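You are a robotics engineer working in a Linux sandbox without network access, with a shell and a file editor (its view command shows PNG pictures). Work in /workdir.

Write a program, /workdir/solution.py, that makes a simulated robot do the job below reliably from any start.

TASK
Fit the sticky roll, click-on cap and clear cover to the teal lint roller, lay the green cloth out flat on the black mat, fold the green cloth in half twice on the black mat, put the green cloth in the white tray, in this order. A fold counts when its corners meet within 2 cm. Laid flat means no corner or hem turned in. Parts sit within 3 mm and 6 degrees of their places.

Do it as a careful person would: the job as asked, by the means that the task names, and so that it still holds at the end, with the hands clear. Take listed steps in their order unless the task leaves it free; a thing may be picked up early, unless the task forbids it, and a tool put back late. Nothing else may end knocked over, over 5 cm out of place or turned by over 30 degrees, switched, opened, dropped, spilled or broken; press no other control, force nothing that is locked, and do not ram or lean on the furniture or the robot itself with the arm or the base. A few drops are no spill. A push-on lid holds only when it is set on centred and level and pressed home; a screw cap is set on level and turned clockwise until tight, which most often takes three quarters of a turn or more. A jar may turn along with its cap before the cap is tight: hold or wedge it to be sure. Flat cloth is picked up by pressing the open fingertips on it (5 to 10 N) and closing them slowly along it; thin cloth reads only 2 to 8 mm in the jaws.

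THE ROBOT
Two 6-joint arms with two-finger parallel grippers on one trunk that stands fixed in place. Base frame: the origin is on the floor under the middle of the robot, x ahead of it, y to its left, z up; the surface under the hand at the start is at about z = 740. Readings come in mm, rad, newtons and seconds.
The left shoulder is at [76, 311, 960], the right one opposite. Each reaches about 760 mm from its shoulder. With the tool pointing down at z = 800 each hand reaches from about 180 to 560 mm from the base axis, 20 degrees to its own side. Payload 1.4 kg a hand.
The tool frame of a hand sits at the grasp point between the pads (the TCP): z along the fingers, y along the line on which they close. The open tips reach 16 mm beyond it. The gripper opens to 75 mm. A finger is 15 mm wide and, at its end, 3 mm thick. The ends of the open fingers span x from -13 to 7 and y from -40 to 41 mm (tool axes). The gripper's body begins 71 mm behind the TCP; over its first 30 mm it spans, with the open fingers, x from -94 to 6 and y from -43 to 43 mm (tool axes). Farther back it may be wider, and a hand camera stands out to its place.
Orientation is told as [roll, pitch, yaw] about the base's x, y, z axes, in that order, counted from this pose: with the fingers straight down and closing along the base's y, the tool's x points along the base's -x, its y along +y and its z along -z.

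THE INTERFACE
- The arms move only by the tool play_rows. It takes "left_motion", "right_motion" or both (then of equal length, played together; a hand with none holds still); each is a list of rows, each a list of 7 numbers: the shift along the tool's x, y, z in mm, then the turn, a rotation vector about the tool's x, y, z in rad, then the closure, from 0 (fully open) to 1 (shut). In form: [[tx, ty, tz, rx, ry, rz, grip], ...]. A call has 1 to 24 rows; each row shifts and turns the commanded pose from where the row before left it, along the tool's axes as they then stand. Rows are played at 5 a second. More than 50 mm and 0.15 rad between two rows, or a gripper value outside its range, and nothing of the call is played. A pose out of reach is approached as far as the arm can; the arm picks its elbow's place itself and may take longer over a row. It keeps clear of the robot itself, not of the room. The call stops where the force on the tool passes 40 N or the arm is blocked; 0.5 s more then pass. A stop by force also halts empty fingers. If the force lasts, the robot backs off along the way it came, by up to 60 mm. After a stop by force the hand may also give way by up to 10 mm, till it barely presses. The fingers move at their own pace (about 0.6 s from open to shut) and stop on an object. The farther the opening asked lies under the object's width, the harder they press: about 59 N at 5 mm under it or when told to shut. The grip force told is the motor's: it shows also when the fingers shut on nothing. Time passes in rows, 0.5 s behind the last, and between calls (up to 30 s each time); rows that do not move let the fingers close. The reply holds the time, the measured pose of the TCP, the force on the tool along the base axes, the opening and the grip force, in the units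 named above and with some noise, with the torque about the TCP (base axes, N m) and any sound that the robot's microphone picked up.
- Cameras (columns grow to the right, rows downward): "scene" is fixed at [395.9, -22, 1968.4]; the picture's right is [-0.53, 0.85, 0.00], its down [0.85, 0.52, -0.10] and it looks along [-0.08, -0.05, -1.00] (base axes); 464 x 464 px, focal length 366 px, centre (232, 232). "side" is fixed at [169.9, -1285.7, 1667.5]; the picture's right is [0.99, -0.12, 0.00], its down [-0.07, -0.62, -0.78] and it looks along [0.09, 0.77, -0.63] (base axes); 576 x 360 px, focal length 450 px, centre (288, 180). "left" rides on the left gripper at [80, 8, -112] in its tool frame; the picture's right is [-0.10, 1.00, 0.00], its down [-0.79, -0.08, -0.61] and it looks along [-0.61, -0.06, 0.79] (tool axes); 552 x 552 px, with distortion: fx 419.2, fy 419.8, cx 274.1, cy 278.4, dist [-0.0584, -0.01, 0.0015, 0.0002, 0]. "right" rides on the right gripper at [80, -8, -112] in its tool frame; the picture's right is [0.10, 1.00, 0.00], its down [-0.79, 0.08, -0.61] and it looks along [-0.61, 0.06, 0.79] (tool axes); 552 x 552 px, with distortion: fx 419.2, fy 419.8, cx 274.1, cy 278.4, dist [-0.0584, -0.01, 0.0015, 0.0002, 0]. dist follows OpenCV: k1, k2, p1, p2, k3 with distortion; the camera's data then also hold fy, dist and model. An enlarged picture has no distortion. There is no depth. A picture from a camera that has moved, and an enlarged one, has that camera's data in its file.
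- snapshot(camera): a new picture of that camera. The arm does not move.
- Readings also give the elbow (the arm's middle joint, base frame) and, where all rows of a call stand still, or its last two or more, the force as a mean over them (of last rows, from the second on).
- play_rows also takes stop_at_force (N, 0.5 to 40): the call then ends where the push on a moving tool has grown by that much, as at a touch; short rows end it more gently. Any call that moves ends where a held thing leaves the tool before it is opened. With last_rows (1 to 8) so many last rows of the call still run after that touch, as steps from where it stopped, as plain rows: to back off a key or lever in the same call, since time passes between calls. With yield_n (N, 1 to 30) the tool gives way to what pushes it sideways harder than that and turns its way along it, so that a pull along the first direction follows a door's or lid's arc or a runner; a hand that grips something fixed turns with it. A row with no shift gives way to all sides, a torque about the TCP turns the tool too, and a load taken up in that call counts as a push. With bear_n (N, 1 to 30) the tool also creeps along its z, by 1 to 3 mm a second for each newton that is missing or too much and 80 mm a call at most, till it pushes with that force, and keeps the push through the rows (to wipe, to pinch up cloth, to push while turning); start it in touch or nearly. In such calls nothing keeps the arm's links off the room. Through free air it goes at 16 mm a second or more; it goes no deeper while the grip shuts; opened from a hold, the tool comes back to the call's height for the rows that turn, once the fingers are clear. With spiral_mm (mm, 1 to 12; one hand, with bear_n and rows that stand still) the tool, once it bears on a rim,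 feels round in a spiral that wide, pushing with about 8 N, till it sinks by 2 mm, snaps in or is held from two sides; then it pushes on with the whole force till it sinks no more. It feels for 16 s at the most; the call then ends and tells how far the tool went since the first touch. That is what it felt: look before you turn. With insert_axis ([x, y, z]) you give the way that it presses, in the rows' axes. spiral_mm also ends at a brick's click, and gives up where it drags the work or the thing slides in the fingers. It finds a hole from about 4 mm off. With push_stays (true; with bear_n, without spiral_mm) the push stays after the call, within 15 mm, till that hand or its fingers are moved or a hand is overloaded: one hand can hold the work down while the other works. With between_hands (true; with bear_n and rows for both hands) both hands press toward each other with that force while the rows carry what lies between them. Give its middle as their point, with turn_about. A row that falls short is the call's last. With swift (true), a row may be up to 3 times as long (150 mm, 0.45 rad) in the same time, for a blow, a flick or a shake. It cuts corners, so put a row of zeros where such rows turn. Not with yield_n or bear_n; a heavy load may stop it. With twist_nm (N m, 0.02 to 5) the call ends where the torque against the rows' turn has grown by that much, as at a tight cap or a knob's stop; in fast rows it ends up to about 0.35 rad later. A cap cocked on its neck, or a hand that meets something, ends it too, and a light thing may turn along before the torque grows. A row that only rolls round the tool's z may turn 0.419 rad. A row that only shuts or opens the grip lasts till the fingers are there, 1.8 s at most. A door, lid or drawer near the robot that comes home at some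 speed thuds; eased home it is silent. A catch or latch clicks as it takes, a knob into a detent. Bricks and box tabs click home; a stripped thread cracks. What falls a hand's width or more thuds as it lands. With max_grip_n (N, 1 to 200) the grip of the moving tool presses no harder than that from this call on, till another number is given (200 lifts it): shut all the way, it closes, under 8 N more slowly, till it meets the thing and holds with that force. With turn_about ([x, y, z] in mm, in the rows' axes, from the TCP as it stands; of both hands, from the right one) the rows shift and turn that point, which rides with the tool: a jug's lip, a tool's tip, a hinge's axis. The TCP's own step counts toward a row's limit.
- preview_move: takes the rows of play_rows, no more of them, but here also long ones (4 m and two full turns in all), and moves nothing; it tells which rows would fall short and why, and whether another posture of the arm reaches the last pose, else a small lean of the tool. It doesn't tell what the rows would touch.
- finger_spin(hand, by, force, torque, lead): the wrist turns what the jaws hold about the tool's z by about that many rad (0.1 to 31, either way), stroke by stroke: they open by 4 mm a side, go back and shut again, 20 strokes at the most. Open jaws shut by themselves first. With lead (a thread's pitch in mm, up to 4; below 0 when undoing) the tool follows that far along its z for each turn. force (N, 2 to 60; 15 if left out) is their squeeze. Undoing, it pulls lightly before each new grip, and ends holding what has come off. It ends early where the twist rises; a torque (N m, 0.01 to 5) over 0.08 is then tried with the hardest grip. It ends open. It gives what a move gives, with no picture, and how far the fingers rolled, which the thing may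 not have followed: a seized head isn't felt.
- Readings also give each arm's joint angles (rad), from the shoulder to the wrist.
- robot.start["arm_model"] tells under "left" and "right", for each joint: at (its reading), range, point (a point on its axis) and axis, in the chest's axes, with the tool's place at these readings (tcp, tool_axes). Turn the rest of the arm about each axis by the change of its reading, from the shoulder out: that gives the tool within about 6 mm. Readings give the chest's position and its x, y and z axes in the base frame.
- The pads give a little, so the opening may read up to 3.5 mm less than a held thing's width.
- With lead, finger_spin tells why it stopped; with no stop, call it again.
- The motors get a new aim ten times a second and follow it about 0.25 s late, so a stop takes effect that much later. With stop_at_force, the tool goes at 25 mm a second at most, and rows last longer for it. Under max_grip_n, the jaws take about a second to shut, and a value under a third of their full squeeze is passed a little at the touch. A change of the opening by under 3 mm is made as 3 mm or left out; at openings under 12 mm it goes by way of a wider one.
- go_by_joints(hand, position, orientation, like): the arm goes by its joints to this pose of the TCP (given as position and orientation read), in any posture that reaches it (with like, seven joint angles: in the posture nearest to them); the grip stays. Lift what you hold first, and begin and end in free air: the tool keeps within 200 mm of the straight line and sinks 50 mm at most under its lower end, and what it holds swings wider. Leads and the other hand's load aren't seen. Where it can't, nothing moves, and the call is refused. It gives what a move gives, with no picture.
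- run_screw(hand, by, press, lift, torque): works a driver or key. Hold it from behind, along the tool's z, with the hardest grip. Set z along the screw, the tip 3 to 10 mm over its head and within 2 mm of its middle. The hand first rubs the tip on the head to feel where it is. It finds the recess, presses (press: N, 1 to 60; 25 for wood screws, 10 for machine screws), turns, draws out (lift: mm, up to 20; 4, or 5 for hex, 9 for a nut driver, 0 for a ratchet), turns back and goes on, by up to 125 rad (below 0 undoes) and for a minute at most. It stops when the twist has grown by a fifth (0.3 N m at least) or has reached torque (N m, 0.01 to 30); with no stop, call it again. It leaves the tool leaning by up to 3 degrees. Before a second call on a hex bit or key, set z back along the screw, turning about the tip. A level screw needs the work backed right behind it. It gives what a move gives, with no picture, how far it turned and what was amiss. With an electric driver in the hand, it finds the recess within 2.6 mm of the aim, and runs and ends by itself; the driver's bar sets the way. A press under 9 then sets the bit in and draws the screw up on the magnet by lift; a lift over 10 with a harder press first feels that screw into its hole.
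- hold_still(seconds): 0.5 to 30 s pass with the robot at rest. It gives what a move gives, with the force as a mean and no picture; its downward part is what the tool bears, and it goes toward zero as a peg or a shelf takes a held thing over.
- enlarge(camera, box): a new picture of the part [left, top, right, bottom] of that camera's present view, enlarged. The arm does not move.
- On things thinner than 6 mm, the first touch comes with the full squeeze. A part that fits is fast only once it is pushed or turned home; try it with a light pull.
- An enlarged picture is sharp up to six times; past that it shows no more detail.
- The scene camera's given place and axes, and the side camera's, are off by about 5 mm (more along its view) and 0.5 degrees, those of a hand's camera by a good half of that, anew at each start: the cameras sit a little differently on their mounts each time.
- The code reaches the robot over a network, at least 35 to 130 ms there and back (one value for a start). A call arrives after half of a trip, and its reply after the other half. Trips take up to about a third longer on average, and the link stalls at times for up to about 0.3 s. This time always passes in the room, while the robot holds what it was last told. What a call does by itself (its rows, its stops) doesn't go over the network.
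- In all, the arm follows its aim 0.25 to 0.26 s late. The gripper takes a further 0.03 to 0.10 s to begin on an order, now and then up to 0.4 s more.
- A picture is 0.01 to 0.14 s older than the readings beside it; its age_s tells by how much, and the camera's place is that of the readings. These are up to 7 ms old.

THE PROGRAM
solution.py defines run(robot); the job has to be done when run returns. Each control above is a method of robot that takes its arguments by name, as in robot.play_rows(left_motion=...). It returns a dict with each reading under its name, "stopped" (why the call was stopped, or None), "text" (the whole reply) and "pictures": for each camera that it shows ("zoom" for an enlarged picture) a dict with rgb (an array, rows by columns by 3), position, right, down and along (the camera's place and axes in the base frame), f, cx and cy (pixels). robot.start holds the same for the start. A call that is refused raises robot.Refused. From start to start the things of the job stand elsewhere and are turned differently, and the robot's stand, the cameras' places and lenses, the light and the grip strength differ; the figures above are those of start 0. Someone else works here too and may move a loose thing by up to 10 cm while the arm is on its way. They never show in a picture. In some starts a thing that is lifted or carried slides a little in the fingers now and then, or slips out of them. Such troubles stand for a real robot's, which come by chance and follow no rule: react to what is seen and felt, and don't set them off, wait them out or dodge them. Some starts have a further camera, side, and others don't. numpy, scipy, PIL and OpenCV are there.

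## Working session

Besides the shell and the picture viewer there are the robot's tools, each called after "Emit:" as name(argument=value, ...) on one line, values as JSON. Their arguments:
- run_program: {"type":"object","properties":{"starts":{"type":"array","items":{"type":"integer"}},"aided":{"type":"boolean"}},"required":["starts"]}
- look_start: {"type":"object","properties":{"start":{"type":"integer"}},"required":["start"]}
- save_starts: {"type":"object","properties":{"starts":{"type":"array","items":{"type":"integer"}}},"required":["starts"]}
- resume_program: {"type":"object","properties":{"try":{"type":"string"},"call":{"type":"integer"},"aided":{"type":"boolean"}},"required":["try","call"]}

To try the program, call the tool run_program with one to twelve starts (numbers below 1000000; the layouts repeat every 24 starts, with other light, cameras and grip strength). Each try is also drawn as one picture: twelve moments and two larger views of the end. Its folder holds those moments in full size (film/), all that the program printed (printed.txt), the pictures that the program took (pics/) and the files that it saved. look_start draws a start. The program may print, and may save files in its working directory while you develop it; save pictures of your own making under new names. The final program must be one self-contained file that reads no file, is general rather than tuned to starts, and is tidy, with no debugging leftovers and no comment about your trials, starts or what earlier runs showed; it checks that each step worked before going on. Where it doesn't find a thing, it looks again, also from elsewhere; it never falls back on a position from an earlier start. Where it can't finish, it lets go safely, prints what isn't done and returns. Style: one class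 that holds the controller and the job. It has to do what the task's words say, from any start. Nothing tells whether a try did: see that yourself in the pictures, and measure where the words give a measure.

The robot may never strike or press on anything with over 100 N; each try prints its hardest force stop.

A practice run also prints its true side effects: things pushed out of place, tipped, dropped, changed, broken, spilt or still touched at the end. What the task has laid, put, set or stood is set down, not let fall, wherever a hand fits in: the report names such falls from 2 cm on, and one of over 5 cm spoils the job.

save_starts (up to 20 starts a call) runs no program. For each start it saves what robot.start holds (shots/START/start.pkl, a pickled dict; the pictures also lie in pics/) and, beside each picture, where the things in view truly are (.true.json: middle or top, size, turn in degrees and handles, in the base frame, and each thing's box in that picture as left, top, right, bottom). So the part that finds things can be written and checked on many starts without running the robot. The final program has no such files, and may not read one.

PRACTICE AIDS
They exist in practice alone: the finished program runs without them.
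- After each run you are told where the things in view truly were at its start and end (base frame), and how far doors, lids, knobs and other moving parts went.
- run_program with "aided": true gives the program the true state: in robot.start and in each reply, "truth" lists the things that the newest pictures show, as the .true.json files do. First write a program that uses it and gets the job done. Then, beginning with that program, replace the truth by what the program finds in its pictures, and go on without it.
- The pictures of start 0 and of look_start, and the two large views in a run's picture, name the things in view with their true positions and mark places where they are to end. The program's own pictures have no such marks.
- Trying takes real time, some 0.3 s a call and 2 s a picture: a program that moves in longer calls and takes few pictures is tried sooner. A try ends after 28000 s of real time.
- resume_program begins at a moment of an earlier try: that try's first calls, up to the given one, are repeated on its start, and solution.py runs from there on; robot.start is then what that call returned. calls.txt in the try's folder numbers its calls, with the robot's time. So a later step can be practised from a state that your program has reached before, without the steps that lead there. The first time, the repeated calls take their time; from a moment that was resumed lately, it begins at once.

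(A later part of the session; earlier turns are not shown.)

```bash
cd /workdir && cat src/c_ctrl.py
```

```text
class Job:
    """Drives the two arms, and does the job with them."""

    def __init__(self, robot):
        self.robot = robot
        self.reading = robot.start
        self.random = np.random.default_rng(0)
        self.lens = robot.start["pictures"]
        self.given_mount = {hand: np.linalg.inv(self.read_pose(hand)) @ camera_pose(self.lens[hand])
                            for hand in HANDS}
        self.joint_error = {hand: np.zeros(6) for hand in HANDS}
        self.base = {hand: np.eye(4) for hand in HANDS}
        self.camera_error = {camera: np.zeros(6) for camera in self.lens}
        self.aim = {hand: self.read_joints(hand) for hand in HANDS}
        self.goal = dict(self.aim)
        self.heading = {hand: np.zeros(6) for hand in HANDS}
        self.grip = {hand: 0.0 for hand in HANDS}
        self.load = {hand: NO_LOAD for hand in HANDS}
        self.cast = {camera: np.median(chroma(lens["rgb"]), axis=(0, 1)) for camera, lens in self.lens.items()}
        self.mat = None
        self.obstacles = {}
        self.poses = {}
        self.fitted, self.toppled = [], set()
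        self.held, self.hold = None, None
        self.setbacks = 0  # the more there were, the more the ways to hold a part are varied
        self.tray = None
        self.view = None  # the last picture of the cloth
        self.tried = []  # where it was last held

    # ------------------------------------------------------------ readings

    def read_pose(self, hand):
        rotation = Rotation.from_euler("xyz", self.reading[hand + "_orientation"]).as_matrix()
        return make_pose(self.reading[hand + "_position"], rotation @ TOOL_DOWN)

    def read_joints(self, hand):
        return inverse(hand, self.read_pose(hand))

    def link_joints(self, hand, read):
        """Joint angles behind the gears, which sag and trail the motors' last movement."""
        return read + sag(hand, read) - MOTOR_PLAY * np.tanh((self.aim[hand] - read) / deg(0.1))

    def true_joints(self, hand):
        return self.link_joints(hand, self.read_joints(hand)) + self.joint_error[hand]

    def pose_at(self, hand, joints):
        return self.base[hand] @ forward(hand, joints)

    def joints_for(self, hand, poses):
        return inverse(hand, np.linalg.inv(self.base[hand]) @ poses)

    def pose(self, hand):
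        return self.pose_at(hand, self.true_joints(hand))

    def goal_pose(self, hand):
        return self.pose_at(hand, self.goal[hand])

    def width(self, hand):
        return self.reading[hand + "_gripper_width"]

    def force(self, hand):
        return np.array(self.reading.get(hand + "_mean force", self.reading[hand + "_force"]))

    # ------------------------------------------------------------ motion

    def play(self, aims, grips=None, **options):
        """Send the motors through the given joint aims. Returns why the robot stopped, or None."""
        paths = {hand: np.vstack([self.aim[hand], path]) for hand, path in aims.items()}
        sizes = [self.row_sizes(hand, path, 47.0, 0.14) for hand, path in paths.items()]
        cuts = np.ceil(np.max(sizes, axis=0) + 1e-6).astype(int)
        times = np.concatenate([[0.0]] + [i + np.arange(1, n + 1) / n for i, n in enumerate(cuts)])
        rows = {}
        for hand, path in paths.items():
            closure = np.append(self.grip[hand], np.broadcast_to((grips or {}).get(hand, self.grip[hand]), len(cuts)))
            paths[hand] = np.column_stack([np.interp(times, np.arange(len(path)), column)
                                           for column in np.column_stack([path, closure]).T])
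            poses = forward(hand, paths[hand][:, :6])
            steps = np.linalg.inv(poses[:-1]) @ poses[1:]
            rows[hand] = np.column_stack([steps[:, :3, 3], Rotation.from_matrix(steps[:, :3, :3]).as_rotvec(),
                                          paths[hand][1:, 6]])
        for chunk in np.array_split(np.arange(len(times) - 1), (len(times) + 22) // 24):
            motions = {hand + "_motion": rows[hand][chunk].tolist() for hand in rows}
            try:
                self.reading = self.robot.play_rows(**motions, **options)
            except self.robot.Refused as refusal:
                raise Trouble("a move was refused: %s" % refusal) from refusal
            for hand, path in paths.items():
                self.aim[hand], self.grip[hand] = path[chunk[-1] + 1, :6], float(path[chunk[-1] + 1, 6])
            stopped = self.reading["stopped"] or ("out of reach" in self.reading["text"] and "out of reach")
            if stopped:
                for hand in paths:
                    self.take_up(hand)
                return stopped
        return None

    @staticmethod
    def row_sizes(hand, path, shift, rotation):
        """The size of each step of a joint path, in units of the given shift or rotation."""
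        poses = forward(hand, path)
        steps = np.linalg.inv(poses[:-1]) @ poses[1:]
        return np.maximum(np.linalg.norm(steps[:, :3, 3], axis=1) / shift,
                          Rotation.from_matrix(steps[:, :3, :3]).magnitude() / rotation)

    def take_up(self, hand):
        """Aim the motors where the arm stands, so that the aim is known again."""
        aim = self.read_joints(hand)
        try:
            self.reading = self.robot.go_by_joints(hand=hand, position=list(self.reading[hand + "_position"]),
                                                   orientation=list(self.reading[hand + "_orientation"]))
        except self.robot.Refused:
            pass
        self.aim[hand], self.heading[hand] = aim, np.zeros(6)
        self.goal[hand] = self.true_joints(hand)

    def motor_aims(self, hand, path, push=None):
        """Aims that take the soft joints through true angles, pushing with a force at the TCP."""
        aims = path - self.joint_error[hand] - sag(hand, path)
        for aim, step in zip(aims, np.diff(np.vstack([self.goal[hand], path]), axis=0)):
            self.heading[hand] = np.clip(self.heading[hand] + step / deg(0.15), -1, 1)
            aim += (FRICTION_LAG + MOTOR_PLAY) * self.heading[hand]
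        self.goal[hand] = path[-1]
        if push is not None:
            aims += np.sum(jacobian(hand, path) * np.asarray(push)[..., None, :], axis=-1) / STIFFNESS
        return aims

    def follow(self, paths, speed=220.0, ease=2, grips=None, **options):
        """Move along joint paths with equally many points, easing in and out over some rows."""
        paths = {hand: np.vstack([self.goal[hand], path]) for hand, path in paths.items()}
        sizes = [self.row_sizes(hand, path, 0.2 * speed, min(0.13, speed / 900)) for hand, path in paths.items()]
        way = np.append(0.0, np.cumsum(np.max(sizes, axis=0) + 1e-6))
        count = int(np.ceil(way[-1])) + ease
        pace = np.minimum(np.minimum(np.arange(1, count + 1) / ease, np.arange(count, 0, -1) / (ease + 1)), 1.0)
        stations = np.cumsum(pace) / pace.sum() * way[-1]
        aims = {}
        for hand, path in paths.items():
            aims[hand] = self.motor_aims(hand, np.column_stack([np.interp(stations, way, c) for c in path.T]))
        return self.play(aims, grips, **options)

    def line_path(self, hand, poses, start=None, count=12):
        """Joint angles along straight lines through the given poses."""
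        corners = [self.goal_pose(hand) if start is None else start] + list(poses)
        fractions = np.linspace(0, 1, count + 1)[1:]
        return self.joints_for(hand, np.concatenate([blend(a, b, fractions) for a, b in zip(corners, corners[1:])]))

    def glide(self, hand, *poses, speed=120.0, **options):
        """Move one hand along straight lines."""
        path = self.line_path(hand, poses)
        if self.joint_room(path).min() < -0.06:
            raise Trouble("a place is out of reach")
        return self.follow({hand: path}, speed, **options)

    def step(self, hand, pose):
        """Move one hand a short way, in a single row."""
        return self.play({hand: self.motor_aims(hand, self.joints_for(hand, pose[None]))})

    def push_down(self, hand, forces):
        """Push down where the hand stands, with one force after the other."""
        path = np.tile(self.goal[hand], (len(forces), 1))
        return self.play({hand: self.motor_aims(hand, path, -np.outer(forces, UP))})

    def settle(self, hand, pose, tolerance):
        """Make up for what friction leaves the hand short of a pose."""
        for _ in range(3):
            miss = pose[:3, 3] - self.pose(hand)[:3, 3]
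            if not tolerance < np.linalg.norm(miss) < 8.0:
                return
            self.step(hand, shifted(self.goal_pose(hand), 0.8 * miss))

    def set_grip(self, hand, width, rows=3, **options):
        closures = np.linspace(self.grip[hand], 1.0 - width / OPENING, rows + 1)[1:]
        return self.play({hand: [self.aim[hand]] * rows}, {hand: closures}, **options)

    # ------------------------------------------------------------ planning

    @staticmethod
    def joint_room(joints):
        return np.minimum(joints - JOINT_LOW, JOINT_HIGH - joints).min(axis=-1)

    def spheres(self, hand, joints, width=None, load=None):
        width = self.width(hand) if width is None else width
        load = self.load[hand] if load is None else load
        centres, radii = arm_spheres(hand, joints, np.vstack([hand_spheres(width), load]))
        return transform(self.base[hand], centres), radii

    def clearance(self, hand, joints, ignore=(), width=None, load=None):
        """The least distance of arm, gripper and load from the room, up to 60 mm, for each set of joint angles."""
        centres, radii = self.spheres(hand, joints, width, load)
        x, y, z = np.moveaxis(centres, -1, 0)
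        gaps = [np.maximum(np.maximum(x - 165.0, z - 895.0), np.abs(y) - 440.0), np.hypot(x + 90.0, y) - 70.0]
        gaps.append(z - TABLE + 30.0 * (radii < 10.0) * ("table" in ignore))
        if self.mat is not None:
            beyond_mat = self.mat[0] + MAT_SIZE[0] / 2 + 25.0 + 0.6 * (z - TABLE) - x
            gaps.append(np.maximum(0.85 * beyond_mat, np.abs(y - self.mat[1]) - MAT_SIZE[1] / 2 + 20.0))
            gaps += [self.mat[0] + TABLE_HIGH[0] - x, self.mat[1] + TABLE_HIGH[1] - y]
        least = np.min(gaps, axis=0)
        for columns in (np.array(columns) for name, columns in self.obstacles.items() if name not in ignore):
            middle, spread = columns[:, :2].mean(axis=0), np.ptp(columns[:, :2], axis=0).max() + columns[:, 2].max()
            near = np.maximum(z - columns[:, 3].max(), np.hypot(x - middle[0], y - middle[1]) - spread) < radii + 60.0
            aside, above = cdist(centres[near][:, :2], columns[:, :2]) - columns[:, 2], z[near][:, None] - columns[:, 3]
            gap = np.where((aside > 0) & (above > 0), np.sqrt(aside ** 2 + above ** 2), np.maximum(aside, above))
            least[near] = np.minimum(least[near], gap.min(axis=1))
        least = np.minimum(least - radii, 60.0).min(axis=-1)
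        if "arm" in ignore:
            return least
        return np.minimum(least, self.arms_apart(hand, joints, self.goal[OTHER[hand]], width, load))

    def arms_apart(self, hand, joints, other_joints, width=None, load=None):
        """The least distance between the arms; where that is wide, only a lower bound of it."""
        centres, radii = self.spheres(hand, joints, width, load)
        others, other_radii = self.spheres(OTHER[hand], other_joints, width)
        lane = np.min(SIDE[hand] * centres[..., 1] - radii, axis=-1) - np.max(SIDE[hand] * others[..., 1] + other_radii, axis=-1)
        if np.all(lane > 70.0):
            return lane
        squares = (np.sum(centres ** 2, axis=-1)[..., None] + np.sum(others ** 2, axis=-1)[..., None, :]
                   - 2 * centres @ np.swapaxes(others, -1, -2))
        return np.min(np.sqrt(np.maximum(squares, 0)) - radii[:, None] - other_radii, axis=(-1, -2))

    def route(self, hand, goal, margin, ignore):
        """A short joint path to the goal that keeps clear of everything, and low if the hand is loaded."""
        start = self.goal[hand]
        ends = self.clearance(hand, np.array([start, goal]), ignore)

        def clear(paths):
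            near = [gap - 3.0 + 60.0 * np.abs(paths - end).max(axis=-1) for gap, end in zip(ends, (start, goal))]
            return np.all(self.clearance(hand, paths, ignore) >= np.minimum(margin, np.min(near, axis=0)), axis=0)

        def through(*corners):
            return np.vstack([np.linspace(a, b, int(np.abs((b - a) * [6, 6, 5, 3, 2, 2]).max() * 6) + 3)
                              for a, b in zip(corners, corners[1:])])

        def stops(end, other, spread):
            """Postures that can be reached straight from one end."""
            on_way = end + np.outer(self.random.choice([0.0, 0.0, 0.25, 0.5], 50), other - end)
            shifts = spread * self.random.uniform([-100, -100, 0], [100, 100, 70], (50, 3))
            joints = np.vstack([inverse(hand, shifted(forward(hand, on_way), shifts)),
                                inverse(hand, shifted(forward(hand, end), np.outer([25, 50, 110, 180], UP))),
                                end + np.outer([0.2, 0.4, 0.6], [0, -1, 0, 0.4, 0, 0]),
                                end + self.random.normal(size=(15, 6)) * [0.25, 0.35, 0.3, 0.4, 0.3, 0.5]])
            joints = joints[self.joint_room(joints) > 0]
            return np.vstack([end, joints[clear(np.linspace(end, joints, 6)[1:])]])

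        if clear(through(start, goal)):
            return through(start, goal)
        for spread in (1.0, 1.5, 2.0, 2.0, 3.0):
            ways = np.array([[start, a, b, goal] for a, b in itertools.product(stops(start, goal, spread), stops(goal, start, spread))])
            costs = np.linalg.norm(np.diff(ways, axis=1) * [3, 3, 2, 1, 1, 0.7], axis=2).sum(axis=1)
            costs += bool(len(self.load[hand])) * forward(hand, ways)[..., 2, 3].max(axis=1) / 40.0
            for batch in np.array_split(ways[np.argsort(costs)[:360]], 6):
                for corners in batch[clear(np.linspace(batch[:, 1], batch[:, 2], 9)[1:-1])][:8]:
                    if clear(through(*corners)):
                        return through(*corners)
        raise Trouble("no clear way for the %s arm" % hand)

    def travel(self, hand, pose, margin=25.0, ignore=(), speed=220.0):
        """Take a hand to a pose through free air."""
        stopped = self.follow({hand: self.route(hand, self.joints_for(hand, pose), margin, ignore)}, speed)
        if stopped:
            raise Trouble("the %s arm was stopped on its way: %s" % (hand, stopped))

    def travel_together(self, poses, margin=25.0):
        """Take the hands to their poses: both at once where they stay apart, else one after the other."""
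        if len(poses) == 2:
            paths = {hand: resampled(self.route(hand, self.joints_for(hand, pose), margin, ("arm",)), 50)
                     for hand, pose in poses.items()}
            apart = self.arms_apart("left", paths["left"], paths["right"])
            if apart.min() > min(margin + 15.0, apart[0] - 2.0, apart[-1] - 2.0):
                if self.follow(paths):
                    raise Trouble("the arms were stopped on their way")
                return
        for hand, pose in poses.items():
            self.travel(hand, pose, margin)

    @staticmethod
    def park_pose(hand):
        yaw = SIDE[hand] * deg(80)
        return tool_pose(arm_base(hand) + turn(2, yaw) @ [270.0, 0.0, 75.0], yaw, deg(25))

    def park(self, *hands):
        """Take the arms out of the scene camera's view of the table."""
        self.travel_together({hand: self.park_pose(hand) for hand in hands or HANDS
                              if np.abs(self.goal[hand] - self.joints_for(hand, self.park_pose(hand))).max() > 0.1})

    # ------------------------------------------------------------ cameras

    def placed(self, view):
        """The view with its camera's true pose, as far as the errors of arm and mount are known."""
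        camera = view["camera"]
        correction = small_pose(self.camera_error[camera])
        if camera not in HANDS:
            return dict(view, pose=view["given"] @ correction)
        tool = self.pose_at(camera, view["joints"] + self.joint_error[camera])
        mount = self.given_mount[camera] @ correction
        return dict(view, tool=tool, mount=mount, pose=tool @ mount)

    def plain_view(self, camera):
        """The geometry of a camera's whole picture, without taking one."""
        lens = self.lens[camera]
        view = dict(camera=camera, rgb=lens["rgb"], f=lens["f"], centre=np.array([lens["cx"], lens["cy"]]),
                    given=camera_pose(lens), cast=self.cast[camera])
        if camera in HANDS:
            view["joints"] = self.link_joints(camera, self.read_joints(camera))
        return self.placed(view)

    def look(self, camera, points=None):
        """A new picture without distortion, enlarged to the given points if there are any."""
        view = self.plain_view(camera)
        size = np.array(view["rgb"].shape[1::-1])
        corner, side = np.zeros(2), size
        if points is not None:
            pixels = np.clip(project(view, points), 0, size)
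            side = np.clip(np.ptp(pixels, axis=0).max(), size / 6, size)
            corner = np.clip((pixels.min(axis=0) + pixels.max(axis=0) - side) / 2, 0, size - side)
        box = [int(value) for value in np.append(corner, corner + side)]
        picture = self.robot.enlarge(camera=camera, box=box)["pictures"]["zoom"]
        view.update(rgb=picture["rgb"], f=picture["f"], centre=np.array([picture["cx"], picture["cy"]]))
        if camera in HANDS:
            read = inverse(camera, camera_pose(picture) @ np.linalg.inv(self.given_mount[camera]))
            view["joints"] = self.link_joints(camera, read)
        view = self.placed(view)
        view["mask"] = self.covered(view)
        return view

    def covered(self, view):
        """The pixels in which the robot may hide the table."""
        mask = np.zeros(view["rgb"].shape[:2], np.uint8)
        for hand in HANDS:
            if hand == view["camera"]:
                mask |= gripper_mask(view, self.width(hand))
                continue
            centres, radii = self.spheres(hand, self.true_joints(hand), load=NO_LOAD)
            depths = (centres - view["pose"][:3, 3]) @ view["pose"][:3, 2]
            for pixel, radius, depth in zip(project(view, centres), radii, depths):
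                if depth > 60.0:
                    cv2.circle(mask, tuple(pixel.astype(int).tolist()), int(view["f"] * (radius + 8) / depth), 1, -1)
        return mask

    # ------------------------------------------------------------ calibration

    def find_mat(self, view):
        """Place and turn (x, y, yaw) of the large dark rectangle on the table, or None."""
        low, step = np.array([150.0, -750.0]), 3.0
        grey = cv2.GaussianBlur(plan_image(view, low, (950, 750), TABLE, step).max(axis=2), (5, 5), 0)
        best = None
        for level in np.percentile(grey[grey > 0], np.arange(10, 55, 5)):
            dark = cv2.morphologyEx(((grey > 0) & (grey < level)).astype(np.uint8), cv2.MORPH_OPEN, np.ones((9, 9)))
            for patch in blobs(dark, 0.6 * MAT_SIZE.prod() / step ** 2):
                corners = cv2.boxPoints(cv2.minAreaRect(np.argwhere(patch).astype(np.float32))) * step + low
                sides = sorted(np.diff(corners[:3], axis=0), key=np.linalg.norm)
                misfit = np.abs(np.linalg.norm(sides, axis=1) - MAT_SIZE).sum()
                if misfit < 60.0 and (best is None or misfit < best[0]):
                    best = misfit, np.append(corners.mean(axis=0), np.arctan(sides[0][1] / (sides[0][0] + 1e-9)))
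        return None if best is None else best[1]

    def calibration_poses(self, hand, count):
        """Widely differing postures in which the hand's camera sees a corner of the mat."""
        view = self.plain_view(hand)
        mask, outline = gripper_mask(view, OPENING), mat_outline(self.mat)[0]
        tries = 2500
        targets = outline[40 * self.random.integers(4, size=tries)] + self.random.normal(size=(tries, 3)) * [50, 50, 0]
        turned = tool_pose(np.zeros(3), *deg(self.random.uniform([-110, -25, -22], [110, 45, 22], (tries, 3))).T)
        cameras = turned @ view["mount"]
        sight = unit(cameras[:, :3, 2] - 0.2 * cameras[:, :3, 1])
        poses = shifted(turned, targets - sight * self.random.uniform(200, 480, (tries, 1)) - cameras[:, :3, 3])
        joints = inverse(hand, poses)
        outside = np.linalg.norm(poses[:, :2, 3] - arm_base(hand)[:2], axis=1) > 170.0
        joints = joints[(self.joint_room(joints) > 0.12) & (sight[:, 2] < -0.45) & outside]
        joints = joints[self.clearance(hand, joints) > 55.0]
        seen = [in_sight(mask, project(view, outline, pose @ view["mount"]), 30).reshape(4, -1).sum(axis=1)
                for pose in forward(hand, joints)]
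        joints = joints[np.sort(seen, axis=1)[:, -2] >= 7]
        chosen, scale = [joints[0]], [1.5, 1.5, 1.5, 1.0, 1.5, 0.6]
        while len(chosen) < count:
            apart = np.linalg.norm((joints[:, None] - np.array(chosen)) * scale, axis=-1).min(axis=1)
            chosen.append(joints[apart.argmax()])
        tour = [self.goal[hand]]
        while chosen:
            tour.append(chosen.pop(int(np.linalg.norm(np.array(chosen) - tour[-1], axis=1).argmin())))
        return forward(hand, np.array(tour[1:]))

    def fit_calibration(self, views):
        """Fit the errors of arms and cameras, and the mat's place, to the edges of mat and fingers.

        Returns for each view the share of its edge points that fit.
        """
        arm_spread = np.concatenate([deg([0.8, 0.4, 0.4, 3, 3, 4]), [8, 3, 3], deg([0.3, 0.4, 0.01]),
                                     [2.5, 2.5, 2.5], deg([0.3, 0.3, 0.3])])
        arm_usual = np.zeros(18)
        arm_usual[[8, 10]] = -2.5, deg(-0.9)
        spread = np.concatenate([arm_spread, arm_spread, [4, 4, 8], deg([0.4, 0.4, 0.4]), [30, 30, 0.05]])
        usual = np.concatenate([arm_usual, arm_usual, np.zeros(6), self.mat])
        own = [[i for i, view in enumerate(views) if view["camera"] == hand] for hand in HANDS]
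        greys = [brightness(view) for view in views]
        finger_greys = [np.mean([greys[i] for i in indices], axis=0) for indices in own]
        greys = [np.where(view["mask"] > 0, np.nan, grey) for view, grey in zip(views, greys)]
        fingers = finger_outline(OPENING)

        def adopt(scaled):
            values = usual + scaled * spread
            for hand, errors in zip(HANDS, values[:36].reshape(2, 3, 6)):
                self.joint_error[hand], self.camera_error[hand] = errors[0], errors[2]
                self.base[hand] = base_error(hand, errors[1])
            self.camera_error["scene"], self.mat = values[36:42], values[42:]
            placed, outline = [self.placed(view) for view in views], mat_outline(self.mat)
            mounted = [dict(placed[indices[0]], pose=placed[indices[0]]["mount"]) for indices in own]
            return [(view, outline) for view in placed] + [(view, fingers) for view in mounted]

        def misfits(scaled):
            return [np.sum((project(view, outline[0][found]) - places[found]) * normals[found], axis=1)
                    for (view, outline), (places, normals, found) in zip(adopt(scaled), edges)]

        scaled = np.zeros(len(spread))
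        for reach, noise in ((70, 12.0), (30, 5.0), (12, 2.0), (6, 1.5)):
            edges = []
            for index, ((view, outline), grey) in enumerate(zip(adopt(scaled), greys + finger_greys)):
                pixels, normals = outward_normals(view, *outline)
                limits = (reach, 0.25) if index < len(views) else (min(reach, 14), 0.15, 0.8)
                places, found = rising_edges(grey, pixels, normals, *limits)
                edges.append((places, normals, found))
            scaled = robust_fit(lambda x: np.concatenate(misfits(x)) / noise, scaled)
        shares = [np.mean(np.abs(misfit) < 2.5) if len(misfit) > 8 else 0.0 for misfit in misfits(scaled)]
        self.goal = {hand: self.true_joints(hand) for hand in HANDS}
        return shares

    def calibrate(self):
        """Learn where hands and cameras truly are, from pictures of the mat's edges."""
        views = [self.look("scene", mat_outline(self.mat)[0] * [1.05, 1.05, 1])]
        for _ in range(3):
            for hand in HANDS:
                for pose in self.calibration_poses(hand, 12):
                    self.travel(hand, pose, margin=45.0)
                    views.append(self.look(hand))
                self.park(hand)
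            if np.median(self.fit_calibration(views)) > 0.75:
                return
        raise Trouble("the cameras could not be calibrated")
```

```bash
cd /workdir && sed -n 1,185p src/e_cloth.py
```

```text
    # ------------------------------------------------------------ seeing cloth and tray

    def table_views(self):
        """Pictures of the table: from the scene camera, from the hands at several places, and from the side."""
        self.park()
        yield self.look("scene")
        for hand in HANDS:
            for x, y in ((420.0, 80.0), (420.0, 330.0), (350.0, 560.0)):
                if self.watch(hand, on_table([x, SIDE[hand] * y])):
                    yield self.look(hand)
            self.park(hand)
        if "side" in self.lens:
            yield self.look("side")

    def see_cloth(self):
        """The outline of the cloth, seen with the arms out of the way."""
        low, high = self.mat[:2] + TABLE_LOW, self.mat[:2] + TABLE_HIGH
        for view in self.table_views():
            outline = cloth_outline(view, low, high)
            if outline is not None:
                view = self.look(view["camera"], on_table(np.vstack([outline + shift for shift in 30.0 * SQUARE])))
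                self.note_cloth(view)
                self.view, closer = view, cloth_outline(view, low, high)
                return outline if closer is None else closer
        raise Trouble("the cloth is not to be seen")

    def see_folded(self, heights, length):
        """The corners of the folded cloth, and how far apart its layers end at the near left and right one.

        The cloth has to be about half its side deep, and as long as given.
        """
        outline = self.see_cloth()
        corners, stray = quadrangle(outline, self.view, heights)
        if stray > 14.0 or np.abs(side_lengths(corners) - [length, CLOTH_SIDE / 2 - 3.0] * 2).max() > 18.0:
            raise Trouble("the cloth is not neatly folded")
        ahead, leftward = cloth_axes(corners)
        return corners, [corner_spread(self.view, outline, corner, np.array([ahead, across]))
                         for corner, across in zip(corners, (-leftward, leftward))]

    def see_tray(self):
        """Find the tray within the right arm's reach, and keep clear of its rim."""
        for view in self.table_views():
            tray = find_tray(view, np.array([170.0, -900.0]), (760.0, 100.0), 4.0, 0.0)
            if tray is not None:
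                view = self.look(view["camera"], around(tray, 150.0, 0.0, TRAY_RIM))
                closer = find_tray(view, tray[:2] - 130.0, tray[:2] + 130.0, 2.0, 0.7)
                self.tray = tray if closer is None else closer
                rim = resampled(np.vstack([SQUARE, SQUARE[0]]), 49) * TRAY_SIDE / 2 @ turn(2, self.tray[2])[:2, :2].T
                self.obstacles["tray"] = [(*point, 3.0, TABLE + TRAY_RIM) for point in self.tray[:2] + rim]
                return
        raise Trouble("the tray is not to be seen")

    def farthest_cloth(self, hand, near, way):
        """The point of the cloth that lies farthest along a way, as a hand's camera sees it near a place."""
        outline = cloth_outline(self.look(hand), near - 110.0, near + 110.0, 1.0)
        return None if outline is None else outline[np.argmax(outline @ way - 0.2 * np.abs(cross(way, outline - near)))]

    # ------------------------------------------------------------ handling the cloth

    def least_tilt(self, hand, tip, yaws, wanted):
        """For each yaw the tilt nearest to a wanted one at which the fingertips get to a point."""
        tilts = deg(np.arange(-12, 46, 4))
        joints = self.joints_for(hand, tip_pose(tip, tool_pose(np.zeros(3), yaws[:, None], tilts)[..., :3, :3]))
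        return tilts[(np.minimum(self.joint_room(joints), 0.1) - 0.01 * np.abs(tilts - wanted)).argmax(axis=1)]

    def carry_paths(self, hand, tips, yaws, tilts):
        """Joint angles that take the fingertips through points, leaning outward where the reach needs it."""
        out = bearing(hand, tips)
        upright = turn(2, -out) @ tool_pose(np.zeros(3), yaws, tilts)[..., :3, :3]

        def joints(leans):
            return self.joints_for(hand, tip_pose(tips, turn(2, out) @ turn(1, -leans) @ upright))

        leans = deg(np.arange(0, 76, 5))
        needed = leans[np.minimum(self.joint_room(joints(leans[:, None, None])), 0.07).argmax(axis=0)]
        needed[:, 1:-1] = ndimage.uniform_filter1d(ndimage.maximum_filter1d(needed, 3), 3)[:, 1:-1]
        return joints(needed)

    def carry_options(self, hand, way, turns, opening):
        """Ways to pinch at the first station of a way and to carry along it, as (cost, joint path), best first.

        A station holds the place of the fingertips and how far the hand has got with its turn, from 0 to 1.
        `turns` lists the yaws at both ends that may be used, each pair with its cost.
        """
        way = resampled(way, FINE * (len(way) - 1) + 1)
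        tips, progress = way[:, :3], way[:, 3]
        first, last, costs = np.tile(turns, (2, 1)).T
        wanted = np.repeat(deg([4, 24]), len(turns))[:, None]
        low, high = self.least_tilt(hand, tips[0], first, wanted), self.least_tilt(hand, tips[-1], last, wanted)
        paths = self.carry_paths(hand, tips, first[:, None] + np.outer(last - first, progress),
                                 low[:, None] + np.outer(high - low, progress))
        level = np.abs(self.pose_at(hand, paths[:, 0])[:, 2, 1]) < 0.02
        smooth = np.abs(np.diff(paths, axis=1)).max(axis=(1, 2)) < 0.8
        usable = level & smooth & (self.joint_room(paths).min(axis=1) > 0.02)
        costs = costs + 0.4 * (np.abs(low) + np.abs(high)) + 3.0 * np.maximum(0.0, low - deg(24))
        paths, costs = paths[usable], costs[usable]
        gaps = self.clearance(hand, paths, ("table", "cloth", "arm"), opening).min(axis=1)
        costs = costs + np.maximum(0.0, 25.0 - gaps) / 30.0
        return [(costs[i], paths[i]) for i in np.argsort(costs) if gaps[i] > 8.0]

    def plan_carry(self, ways, turns, opening=PINCH):
        """The cost and the joint paths of the best way to carry with one hand or both, or None."""
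        options = [self.carry_options(hand, ways[hand], turns[hand], opening)[:10] for hand in ways]
        for pair in sorted(itertools.product(*options), key=lambda pair: sum(cost for cost, _ in pair)):
            paths = {hand: path for hand, (_, path) in zip(ways, pair)}
            if len(paths) == 1 or self.arms_apart("left", paths["left"][::2], paths["right"][::2], opening).min() > 22.0:
                return sum(cost for cost, _ in pair), paths
        return None

    @staticmethod
    def edge_turns(hand, before, after, flip):
        """Yaws for holding an edge that turns from `before` to `after` (0 is along y), and their costs.

        The fingers best close across the edge, and must do so if the cloth is flipped over about it.
        """
        across = -SIDE[hand] * np.pi / 2
        slants = SIDE[hand] * deg(np.array([0, 8, 15, 25, 45, -15, -30] + ([] if flip else [60, 75, 90, 105, 120])))
        endings = [(-1.0, 1.5), (-0.5, 2.2)] if flip else [(1.0, 0.5)]
        return np.vstack([np.column_stack([before + across + slants, after + across + share * slants, cost * np.abs(slants)])
                          for share, cost in endings])

    def held_point(self, hand, path, inward):
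        """The point of the cloth that a pinch brings to the fingertips: that under the inner finger."""
        pose = self.pose_at(hand, path[0])
        return fingertips(pose)[:2] + PINCH / 2 * pose[:2, 1] * np.sign(pose[:2, 1] @ inward)

    def nudged(self, hand, path, shifts):
        """A joint path shifted over the table, as far as the arm reaches."""
        moved = self.joints_for(hand, shifted(self.pose_at(hand, path), np.insert(shifts, 2, 0.0, axis=-1)))
        return np.where(self.joint_room(moved)[:, None] > -0.05, moved, path)

    def set_grips(self, hands, widths, **options):
        self.play({hand: [self.aim[hand]] * len(widths) for hand in hands},
                  {hand: 1.0 - np.asarray(widths) / OPENING for hand in hands}, **options)

    def touch_down(self, poses, force):
        """Bring the fingertips down at these poses, and press with them."""
        self.travel_together({hand: shifted(pose, 45.0 * UP) for hand, pose in poses.items()}, 20.0)
        if self.follow({hand: self.line_path(hand, [shifted(pose, 12.0 * UP)]) for hand, pose in poses.items()}, 100.0):
            raise Trouble("a hand met something on its way to the cloth")
        misses = {hand: (pose - self.pose(hand))[:3, 3] * [1, 1, 0] for hand, pose in poses.items()}
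        self.follow({hand: self.line_path(hand, [shifted(pose, 0.7 * misses[hand])]) for hand, pose in poses.items()}, 60.0)
        self.press(poses, force)

    def press(self, hands, force):
        pushes = -force * np.outer([0.5, 1.0], UP)
        self.play({hand: self.motor_aims(hand, np.tile(self.goal[hand], (2, 1)), pushes) for hand in hands})

    def pinch(self, paths, opening=PINCH, slope=(0.0, 0.0)):
        """Press the open fingertips on the cloth where the paths begin, and close them slowly.

        The fingertips go down by `slope` in x and y, so that one reaches the table beside a pile of layers.
        """
        lean = Rotation.from_rotvec(np.cross(UP, np.append(slope, 0.0))).as_matrix()
        poses = {hand: self.pose_at(hand, path[0]) for hand, path in paths.items()}
        self.set_grips(paths, [opening], max_grip_n=200)
        self.touch_down({hand: tip_pose(fingertips(pose), lean @ pose[:3, :3]) for hand, pose in poses.items()}, PINCH_FORCE)
        self.set_grips(paths, [0.0], max_grip_n=50)
        if not all(self.holds_cloth(hand) for hand in paths):
            raise Trouble("the fingers missed the cloth")

    def holds_cloth(self, hand):
        return self.grip[hand] > 0.99 and self.width(hand) > 1.0

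    def carry(self, paths, first, last, speed):
        """Carry the cloth from one station of the paths to another."""
        stopped = self.follow({hand: path[FINE * first + 1:FINE * last + 1] for hand, path in paths.items()}, speed, 4)
        if stopped or not all(self.holds_cloth(hand) for hand in paths):
            raise Trouble("the cloth could not be carried: %s" % (stopped or "it slipped out of the fingers"))

    def lift_off(self, hands):
        paths = {hand: self.line_path(hand, [shifted(self.goal_pose(hand), 55.0 * UP)]) for hand in hands}
        self.follow({hand: np.clip(path, JOINT_LOW, JOINT_HIGH) for hand, path in paths.items()}, 100.0)

    def release(self, hands, opening=PINCH):
        """Open the fingers slowly and lift them off the cloth."""
        self.set_grips(hands, [15.0, opening])
        self.lift_off(hands)

    def smooth_out(self, hands, outward, flap, pile):
        """Let go of an edge that lies on a pile so high, and stroke the flap that was held down and outward."""
        self.set_grips(hands, [15.0, PINCH])
        paths = {}
        for hand in hands:
```

```bash
cd /workdir && cat src/b_shape.py; sed -n 325,369p src/a_head.py; cat src/y_job.py src/z_run.py
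```

```text
# ---------------------------------------------------------------- the cloth's outline

def cloth_outline(view, low, high, step=1.5):
    """The outline of the cloth on the table, counterclockwise with a point each mm, or None."""
    plan = plan_image(view, low, high, TABLE + 2.0, step)
    core = tinted(plan, view["cast"], "cloth")
    if core.sum() * step ** 2 < 2000.0:
        return None
    balanced = cv2.GaussianBlur(plan.astype(np.float32), (0, 0), 0.7) / np.exp(np.insert(view["cast"], 1, 0.0))
    green = balanced[..., 1] - balanced[..., [0, 2]].max(axis=2)
    patch = blobs(ndimage.binary_dilation(core, iterations=3) & (green > 0.4 * np.median(green[core])), 1)[0]
    contour = cv2.findContours(patch.astype(np.uint8), cv2.RETR_EXTERNAL, cv2.CHAIN_APPROX_NONE)[0][0][:, 0, ::-1]
    points = ndimage.gaussian_filter1d(low + step * contour, 1.5, axis=0, mode="wrap")
    points = np.vstack([points, points[0]])[::1 if area(points) > 0 else -1]
    way = np.append(0.0, np.cumsum(np.linalg.norm(np.diff(points, axis=0), axis=1)))
    return np.column_stack([np.interp(np.arange(way[-1]), way, column) for column in points.T])


def cross(a, b):
    return a[..., 0] * b[..., 1] - a[..., 1] * b[..., 0]


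def area(outline):
    return cross(outline, np.roll(outline, -1, axis=0)).sum() / 2


def direction(vectors):
    return np.arctan2(vectors[..., 1], vectors[..., 0])


def wrapped(angles):
    return (angles + np.pi) % (2 * np.pi) - np.pi


def bends(outline, near, far):
    """By how much the outline turns left at each point, judged by the stretches before and after it."""
    before = np.roll(outline, near, axis=0) - np.roll(outline, far, axis=0)
    after = np.roll(outline, -far, axis=0) - np.roll(outline, -near, axis=0)
    return wrapped(direction(after) - direction(before))


def sharp_points(outline, least):
    """Indices of the points at which the outline turns left sharply, by at least so much."""
    bend = bends(outline, 0, 12)
    return np.flatnonzero((bend == ndimage.maximum_filter1d(bend, 25, mode="wrap")) & (bend > least))


def straight_run(outline, index, sense):
    """How far the outline goes on from a corner, forward (1) or backward (-1), till it bends off."""
    points = outline[(index + sense * np.arange(430)) % len(outline)]
    headings = direction(points[12:] - points[:-12])
    for length in range(20, 400):
        if (abs(wrapped(headings[length] - headings[length - 14])) > deg(25)
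                or abs(wrapped(headings[length] - direction(points[40] - points[4]))) > deg(35)):
            return length + 4
    return 400


def squareness(outline):
    """How much each point of the outline looks like a corner of the cloth lying flat, from 0 to 1."""
    close, wide = bends(outline, 3, 15) - deg(88), bends(outline, 4, 45) - deg(90)
    return np.exp(-(close / deg(25)) ** 2 - (wide / deg(30)) ** 2)


def inside(outline, index, depth):
    """The point that lies so far inside the outline at a corner or on an edge."""
    before, here, after = outline[(index + np.array([-35, 0, 35])) % len(outline)]
    tangents = unit([here - before, after - here])
    normals = tangents[:, ::-1] * [-1, 1]
    return here + depth * normals.sum(axis=0) / max(1.0 + normals[0] @ normals[1], 0.6)


def edge_grips(outline):
    """Pairs of points on straight stretches that begin at a square corner, as (merit, first, second).

    The points go counterclockwise. Two corners that lie a side of the cloth apart have a merit over 1.
    """
    square, sharp, grips = squareness(outline), sharp_points(outline, deg(45)), []
    for first, second in itertools.permutations(sharp, 2):
        chord = np.linalg.norm(outline[second] - outline[first])
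        if abs(chord - CLOTH_SIDE) < 22.0 and (second - first) % len(outline) < 1.06 * chord:
            merit = 2.0 * np.sqrt(square[first] * square[second]) * np.exp(-((chord - CLOTH_SIDE) / 25.0) ** 2)
            grips.append((merit, inside(outline, first, INSET), inside(outline, second, INSET)))
    for corner, sense in itertools.product(sharp, (1, -1)):
        straight = straight_run(outline, corner, sense)
        for run in np.unique(np.minimum(straight, [215, 280])) if straight > 135 else ():
            points = [inside(outline, corner, INSET), inside(outline, corner + sense * (run - 36), INSET)]
            grips.append((square[corner] * run / 320, *points[::sense]))
    return grips


def parallax(view, points, height):
    """The way from where points appear on the table to where they are, if they lie so high over it."""
    eye = view["pose"][:3, 3]
    return (eye[:2] - points) * height / (eye[2] - TABLE)


def quadrangle(outline, view, heights=(0.0, 0.0, 0.0, 0.0)):
    """The corners (near left, near right, far right, far left) of four straight sides fitted to an outline.

    `heights` tells how high over the table the near, right, far and left side are seen.
    Also returns by how much the outline strays from the sides or misses a corner.
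    """
    box = cv2.boxPoints(cv2.minAreaRect(outline.astype(np.float32))).astype(float)
    box = box[np.argsort((direction(box - box.mean(axis=0)) - np.pi / 2) % (2 * np.pi))]
    ends = [np.argmax(outline @ (corner - box.mean(axis=0))) for corner in box]
    middles, normals, lowered, stray = [], [], [], 0.0
    for start, end, height in zip(ends, np.roll(ends, -1), heights):
        side = outline[(start + np.arange((end - start) % len(outline) + 1)) % len(outline)]
        side = side + parallax(view, side, height)
        inner = side[len(side) // 20:len(side) - len(side) // 20]
        middles.append(inner.mean(axis=0))
        normals.append(np.linalg.eigh((inner - middles[-1]).T @ (inner - middles[-1]))[1][:, 0])
        stray = max(stray, np.abs((inner - middles[-1]) @ normals[-1]).max())
        lowered.append(side)
    offsets, lowered = np.sum(np.multiply(middles, normals), axis=1), np.vstack(lowered)
    corners = np.array([np.linalg.lstsq([normals[i - 1], normals[i]], offsets[[i - 1, i]], rcond=None)[0] for i in range(4)])
    return corners, max(stray, np.linalg.norm(lowered[:, None] - corners, axis=2).min(axis=0).max())


def side_lengths(corners):
    return np.linalg.norm(np.roll(corners, -1, axis=0) - corners, axis=1)


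def cloth_axes(corners):
    """The ways ahead and to the left along the sides of a quadrangle."""
    return unit([corners[2] + corners[3] - corners[0] - corners[1], corners[0] + corners[3] - corners[1] - corners[2]])


def find_tray(view, low, high, step, shine):
    """Place and turn (x, y, yaw) of the tray, or None: a square of edges along a thin bright rim.

    `shine` is the weight of the rim, which shows well only in an enlarged picture.
    """
    plan = plan_image(view, low, high, TABLE + TRAY_RIM, step)
    field, grey = edge_field(plan, 1.5), np.log(plan.astype(np.float32).mean(axis=2) + 12.0)
    bright = np.tanh((cv2.GaussianBlur(grey, (0, 0), 1.0 / step) - cv2.medianBlur(grey, 5)) / 0.04)
    grid, best = np.moveaxis(np.mgrid[-144:145:step, -144:145:step], 0, -1), (0.45 - 0.35 * shine, None)
    for yaw in deg(np.arange(-44, 46, 2)):
        scores = []
        for facing in yaw + np.arange(4) * np.pi / 2:
            across, along = np.moveaxis(grid @ turn(2, facing)[:2, :2], -1, 0)
            rim = np.exp(-((across - TRAY_SIDE / 2) / (1.25 * step)) ** 2) * (np.abs(along) < 0.42 * TRAY_SIDE)
            signs = shine * bright + (1.0 - shine) * field @ [-np.cos(2 * facing), np.sin(2 * facing)]
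            scores.append(cv2.filter2D(np.float32(signs), -1, np.float32(rim / rim.sum()), borderType=cv2.BORDER_CONSTANT))
        score = (np.mean(scores, axis=0) + np.min(scores, axis=0)) / 2
        if score.max() > best[0]:
            best = score.max(), np.append(low + step * np.array(np.unravel_index(score.argmax(), score.shape)), yaw)
    return best[1]


def fold_arc(start, end, rise, last_height):
    """The way of the fingertips that turn a half of the cloth over from one point to another."""
    shares = np.array([0.0, 0.0, 0.3, 0.55, 0.85, 1.0])
    heights = np.array([0.0, 0.0, 0.33, 0.38, 0.2, 0.0]) * rise * np.linalg.norm(end - start)
    heights += TABLE + np.array([2.0, 20.0, 2.0, 2.0, 2.0, last_height])
    return np.column_stack([start + np.outer(shares, end - start), heights, shares])


def tip_pose(tips, rotation):
    """The tool with the middle between its fingertips at a point."""
    return make_pose(tips - rotation @ [1.5, 0.0, TIP], rotation)


def fingertips(pose):
    return transform(pose, [[1.5, 0.0, TIP]])[..., 0, :]


def hem_depth(view, outline, corner, along, inward):
    """How far inward of a corner the top layer ends: its hem is the innermost sharp line, or else the outline."""
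    lengths, depths, slopes = np.arange(12.0, 42.0), np.arange(-14.0, 70.0, 0.5), np.linspace(-0.45, 0.45, 19)
    local = (outline - corner) @ np.array([along, inward]).T
    border = np.array([local[np.abs(local[:, 0] - length) < 1.0, 1].min(initial=40.0) for length in lengths])
    across = np.maximum(depths[:, None] + slopes[:, None, None] * (lengths - lengths[0]), border + 3.5)
    points = corner + lengths[:, None] * along + across[..., None] * inward
    profiles = sample(brightness(view, 0.0), project(view, np.insert(points, 2, TABLE + 2.0, axis=-1)), 0.0).mean(axis=2)
    fine, broad = (ndimage.gaussian_filter1d(profiles, width, order=1) for width in (1.3, 5.0))
    lines = np.abs(fine - broad).max(axis=0)
    peaks = (lines == ndimage.maximum_filter1d(lines, 13)) & (lines > 3.0 * np.median(lines[depths > 20.0]))
    return (depths[peaks][-1] if peaks.any() else border[0]) + parallax(view, corner, 5.0) @ inward


def corner_spread(view, outline, corner, ways):
    """How far apart the layers' corners lie at a corner of the folded cloth, whose sides run these two ways."""
    near = outline[np.argsort(np.linalg.norm(outline - corner, axis=1))[:90]]
    steps = near[np.argmin(near @ (ways + 0.45 * ways[::-1]).T, axis=0)]
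    top = corner + sum(hem_depth(view, outline, corner, along, inward) * inward for along, inward in (ways, ways[::-1]))
    return max(np.linalg.norm(a - b) for a, b in itertools.combinations([*steps, top], 2))
def finger_outline(width):
    """Points on the outline of both fingers in the tool frame, with tangents and outward ways."""
    parts = []
    for mirror in ([1, -1, 1], [1, 1, 1]):
        for edge in FINGER_EDGES:
            points, tangents = along_polyline((edge[:2] + [0, width / 2, 0]) * mirror, np.linspace(0, 1, 4))
            parts.append((points, tangents, np.tile(edge[2] * mirror, (len(points), 1))))
    return [np.concatenate(column) for column in zip(*parts)]


def mat_outline(mat, count=40):
    """Points on the edge of a mat given as (x, y, yaw), with tangents and outward ways."""
    square = np.array([[-1, -1, 0], [1, -1, 0], [1, 1, 0], [-1, 1, 0], [-1, -1, 0]]) * np.append(MAT_SIZE / 2, 0)
    corners = square @ turn(2, mat[2]).T + [mat[0], mat[1], TABLE]
    points, tangents = along_polyline(corners, np.linspace(0.02, 0.98, count))
    return points, tangents, np.cross(tangents, UP)


def gripper_mask(view, width):
    """The pixels of a hand camera's picture that its own gripper may cover."""
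    mask = np.zeros(view["rgb"].shape[:2], np.uint8)
    finger = np.array([[8, -2, 19], [8, 7, 19], [-13, -2, 11], [8, 11, -12], [-50, -2, -45],
                       [8, -2, -72], [8, 28, -50], [8, 28, -75]]) + [0, width / 2, 0]
    body = np.array([[x, y, z] for x in (-60, 8) for y in (-70, 70) for z in (-63, -105)])
    for solid in (finger, finger * [1, -1, 1], body):
        outline = cv2.convexHull(project(view, solid, view["mount"]).astype(np.int32))
        cv2.fillConvexPoly(mask, outline, 1)
    return mask


def in_sight(mask, pixels, border=4):
    """Which pixels lie in the picture and off the mask."""
    height, width = mask.shape
    inside = np.all((pixels > border) & (pixels < [width - border, height - border]), axis=-1)
    index = np.where(inside[..., None], pixels, 0).astype(int)
    return inside & (mask[index[..., 1], index[..., 0]] == 0)


def blobs(mask, least):
    """The connected patches of a mask that have at least so many pixels, largest first."""
    _, labels, stats, _ = cv2.connectedComponentsWithStats(mask.astype(np.uint8))
    order = np.argsort(-stats[1:, cv2.CC_STAT_AREA]) + 1
    return [labels == label for label in order if stats[label, cv2.CC_STAT_AREA] >= least]



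    # ------------------------------------------------------------ the whole job

    def see_mat(self):
        for view in self.table_views():
            self.mat = self.find_mat(view)
            if self.mat is not None:
                return
        raise Trouble("the mat is not to be seen")

    def prepare(self):
        """Find the mat and the things about it, and calibrate arms and cameras."""
        for _ in range(3):
            try:
                self.obstacles = {"unseen": [(550.0, 0.0, 900.0, TABLE + 195.0)]}
                for hand in HANDS:
                    self.take_up(hand)
                self.see_mat()
                tallest = max((part_height(name) for name in self.survey()), default=0.0)
                self.obstacles["unseen"] = [(self.mat[0] + 130.0, self.mat[1] + 480.0, 230.0, TABLE + tallest)]
                self.calibrate()
                return self.forget("unseen")
            except SETBACKS as setback:
                print("Trying again:", setback)
        raise Trouble("the robot could not find its way about the table")

    def come_to_rest(self):
        """Set down whatever is still held, and take the hands clear."""
        self.withdraw()
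        if self.held:
            self.set_down()
        self.put_cloth_down()
        self.park()

    def work(self):
        """Do the steps in their order; stop at one that can't be done, and tell what is left."""
        steps = [(self.prepare, "finding the way about the table"),
                 (self.assemble, "fitting roll, cap and cover to the lint roller"),
                 (self.tidy_cloth, "laying the cloth flat, folding it twice and putting it in the tray")]
        try:
            while steps:
                steps[0][0]()
                steps.pop(0)
        except SETBACKS + (self.robot.Refused,) as setback:
            print("Giving up:", setback)
        try:
            self.come_to_rest()
        except SETBACKS as setback:
            print("The hands could not be taken clear:", setback)
        print("Not done: " + "; ".join(name for _, name in steps) if steps else "The job is done.")


def run(robot):
    Job(robot).work()
```

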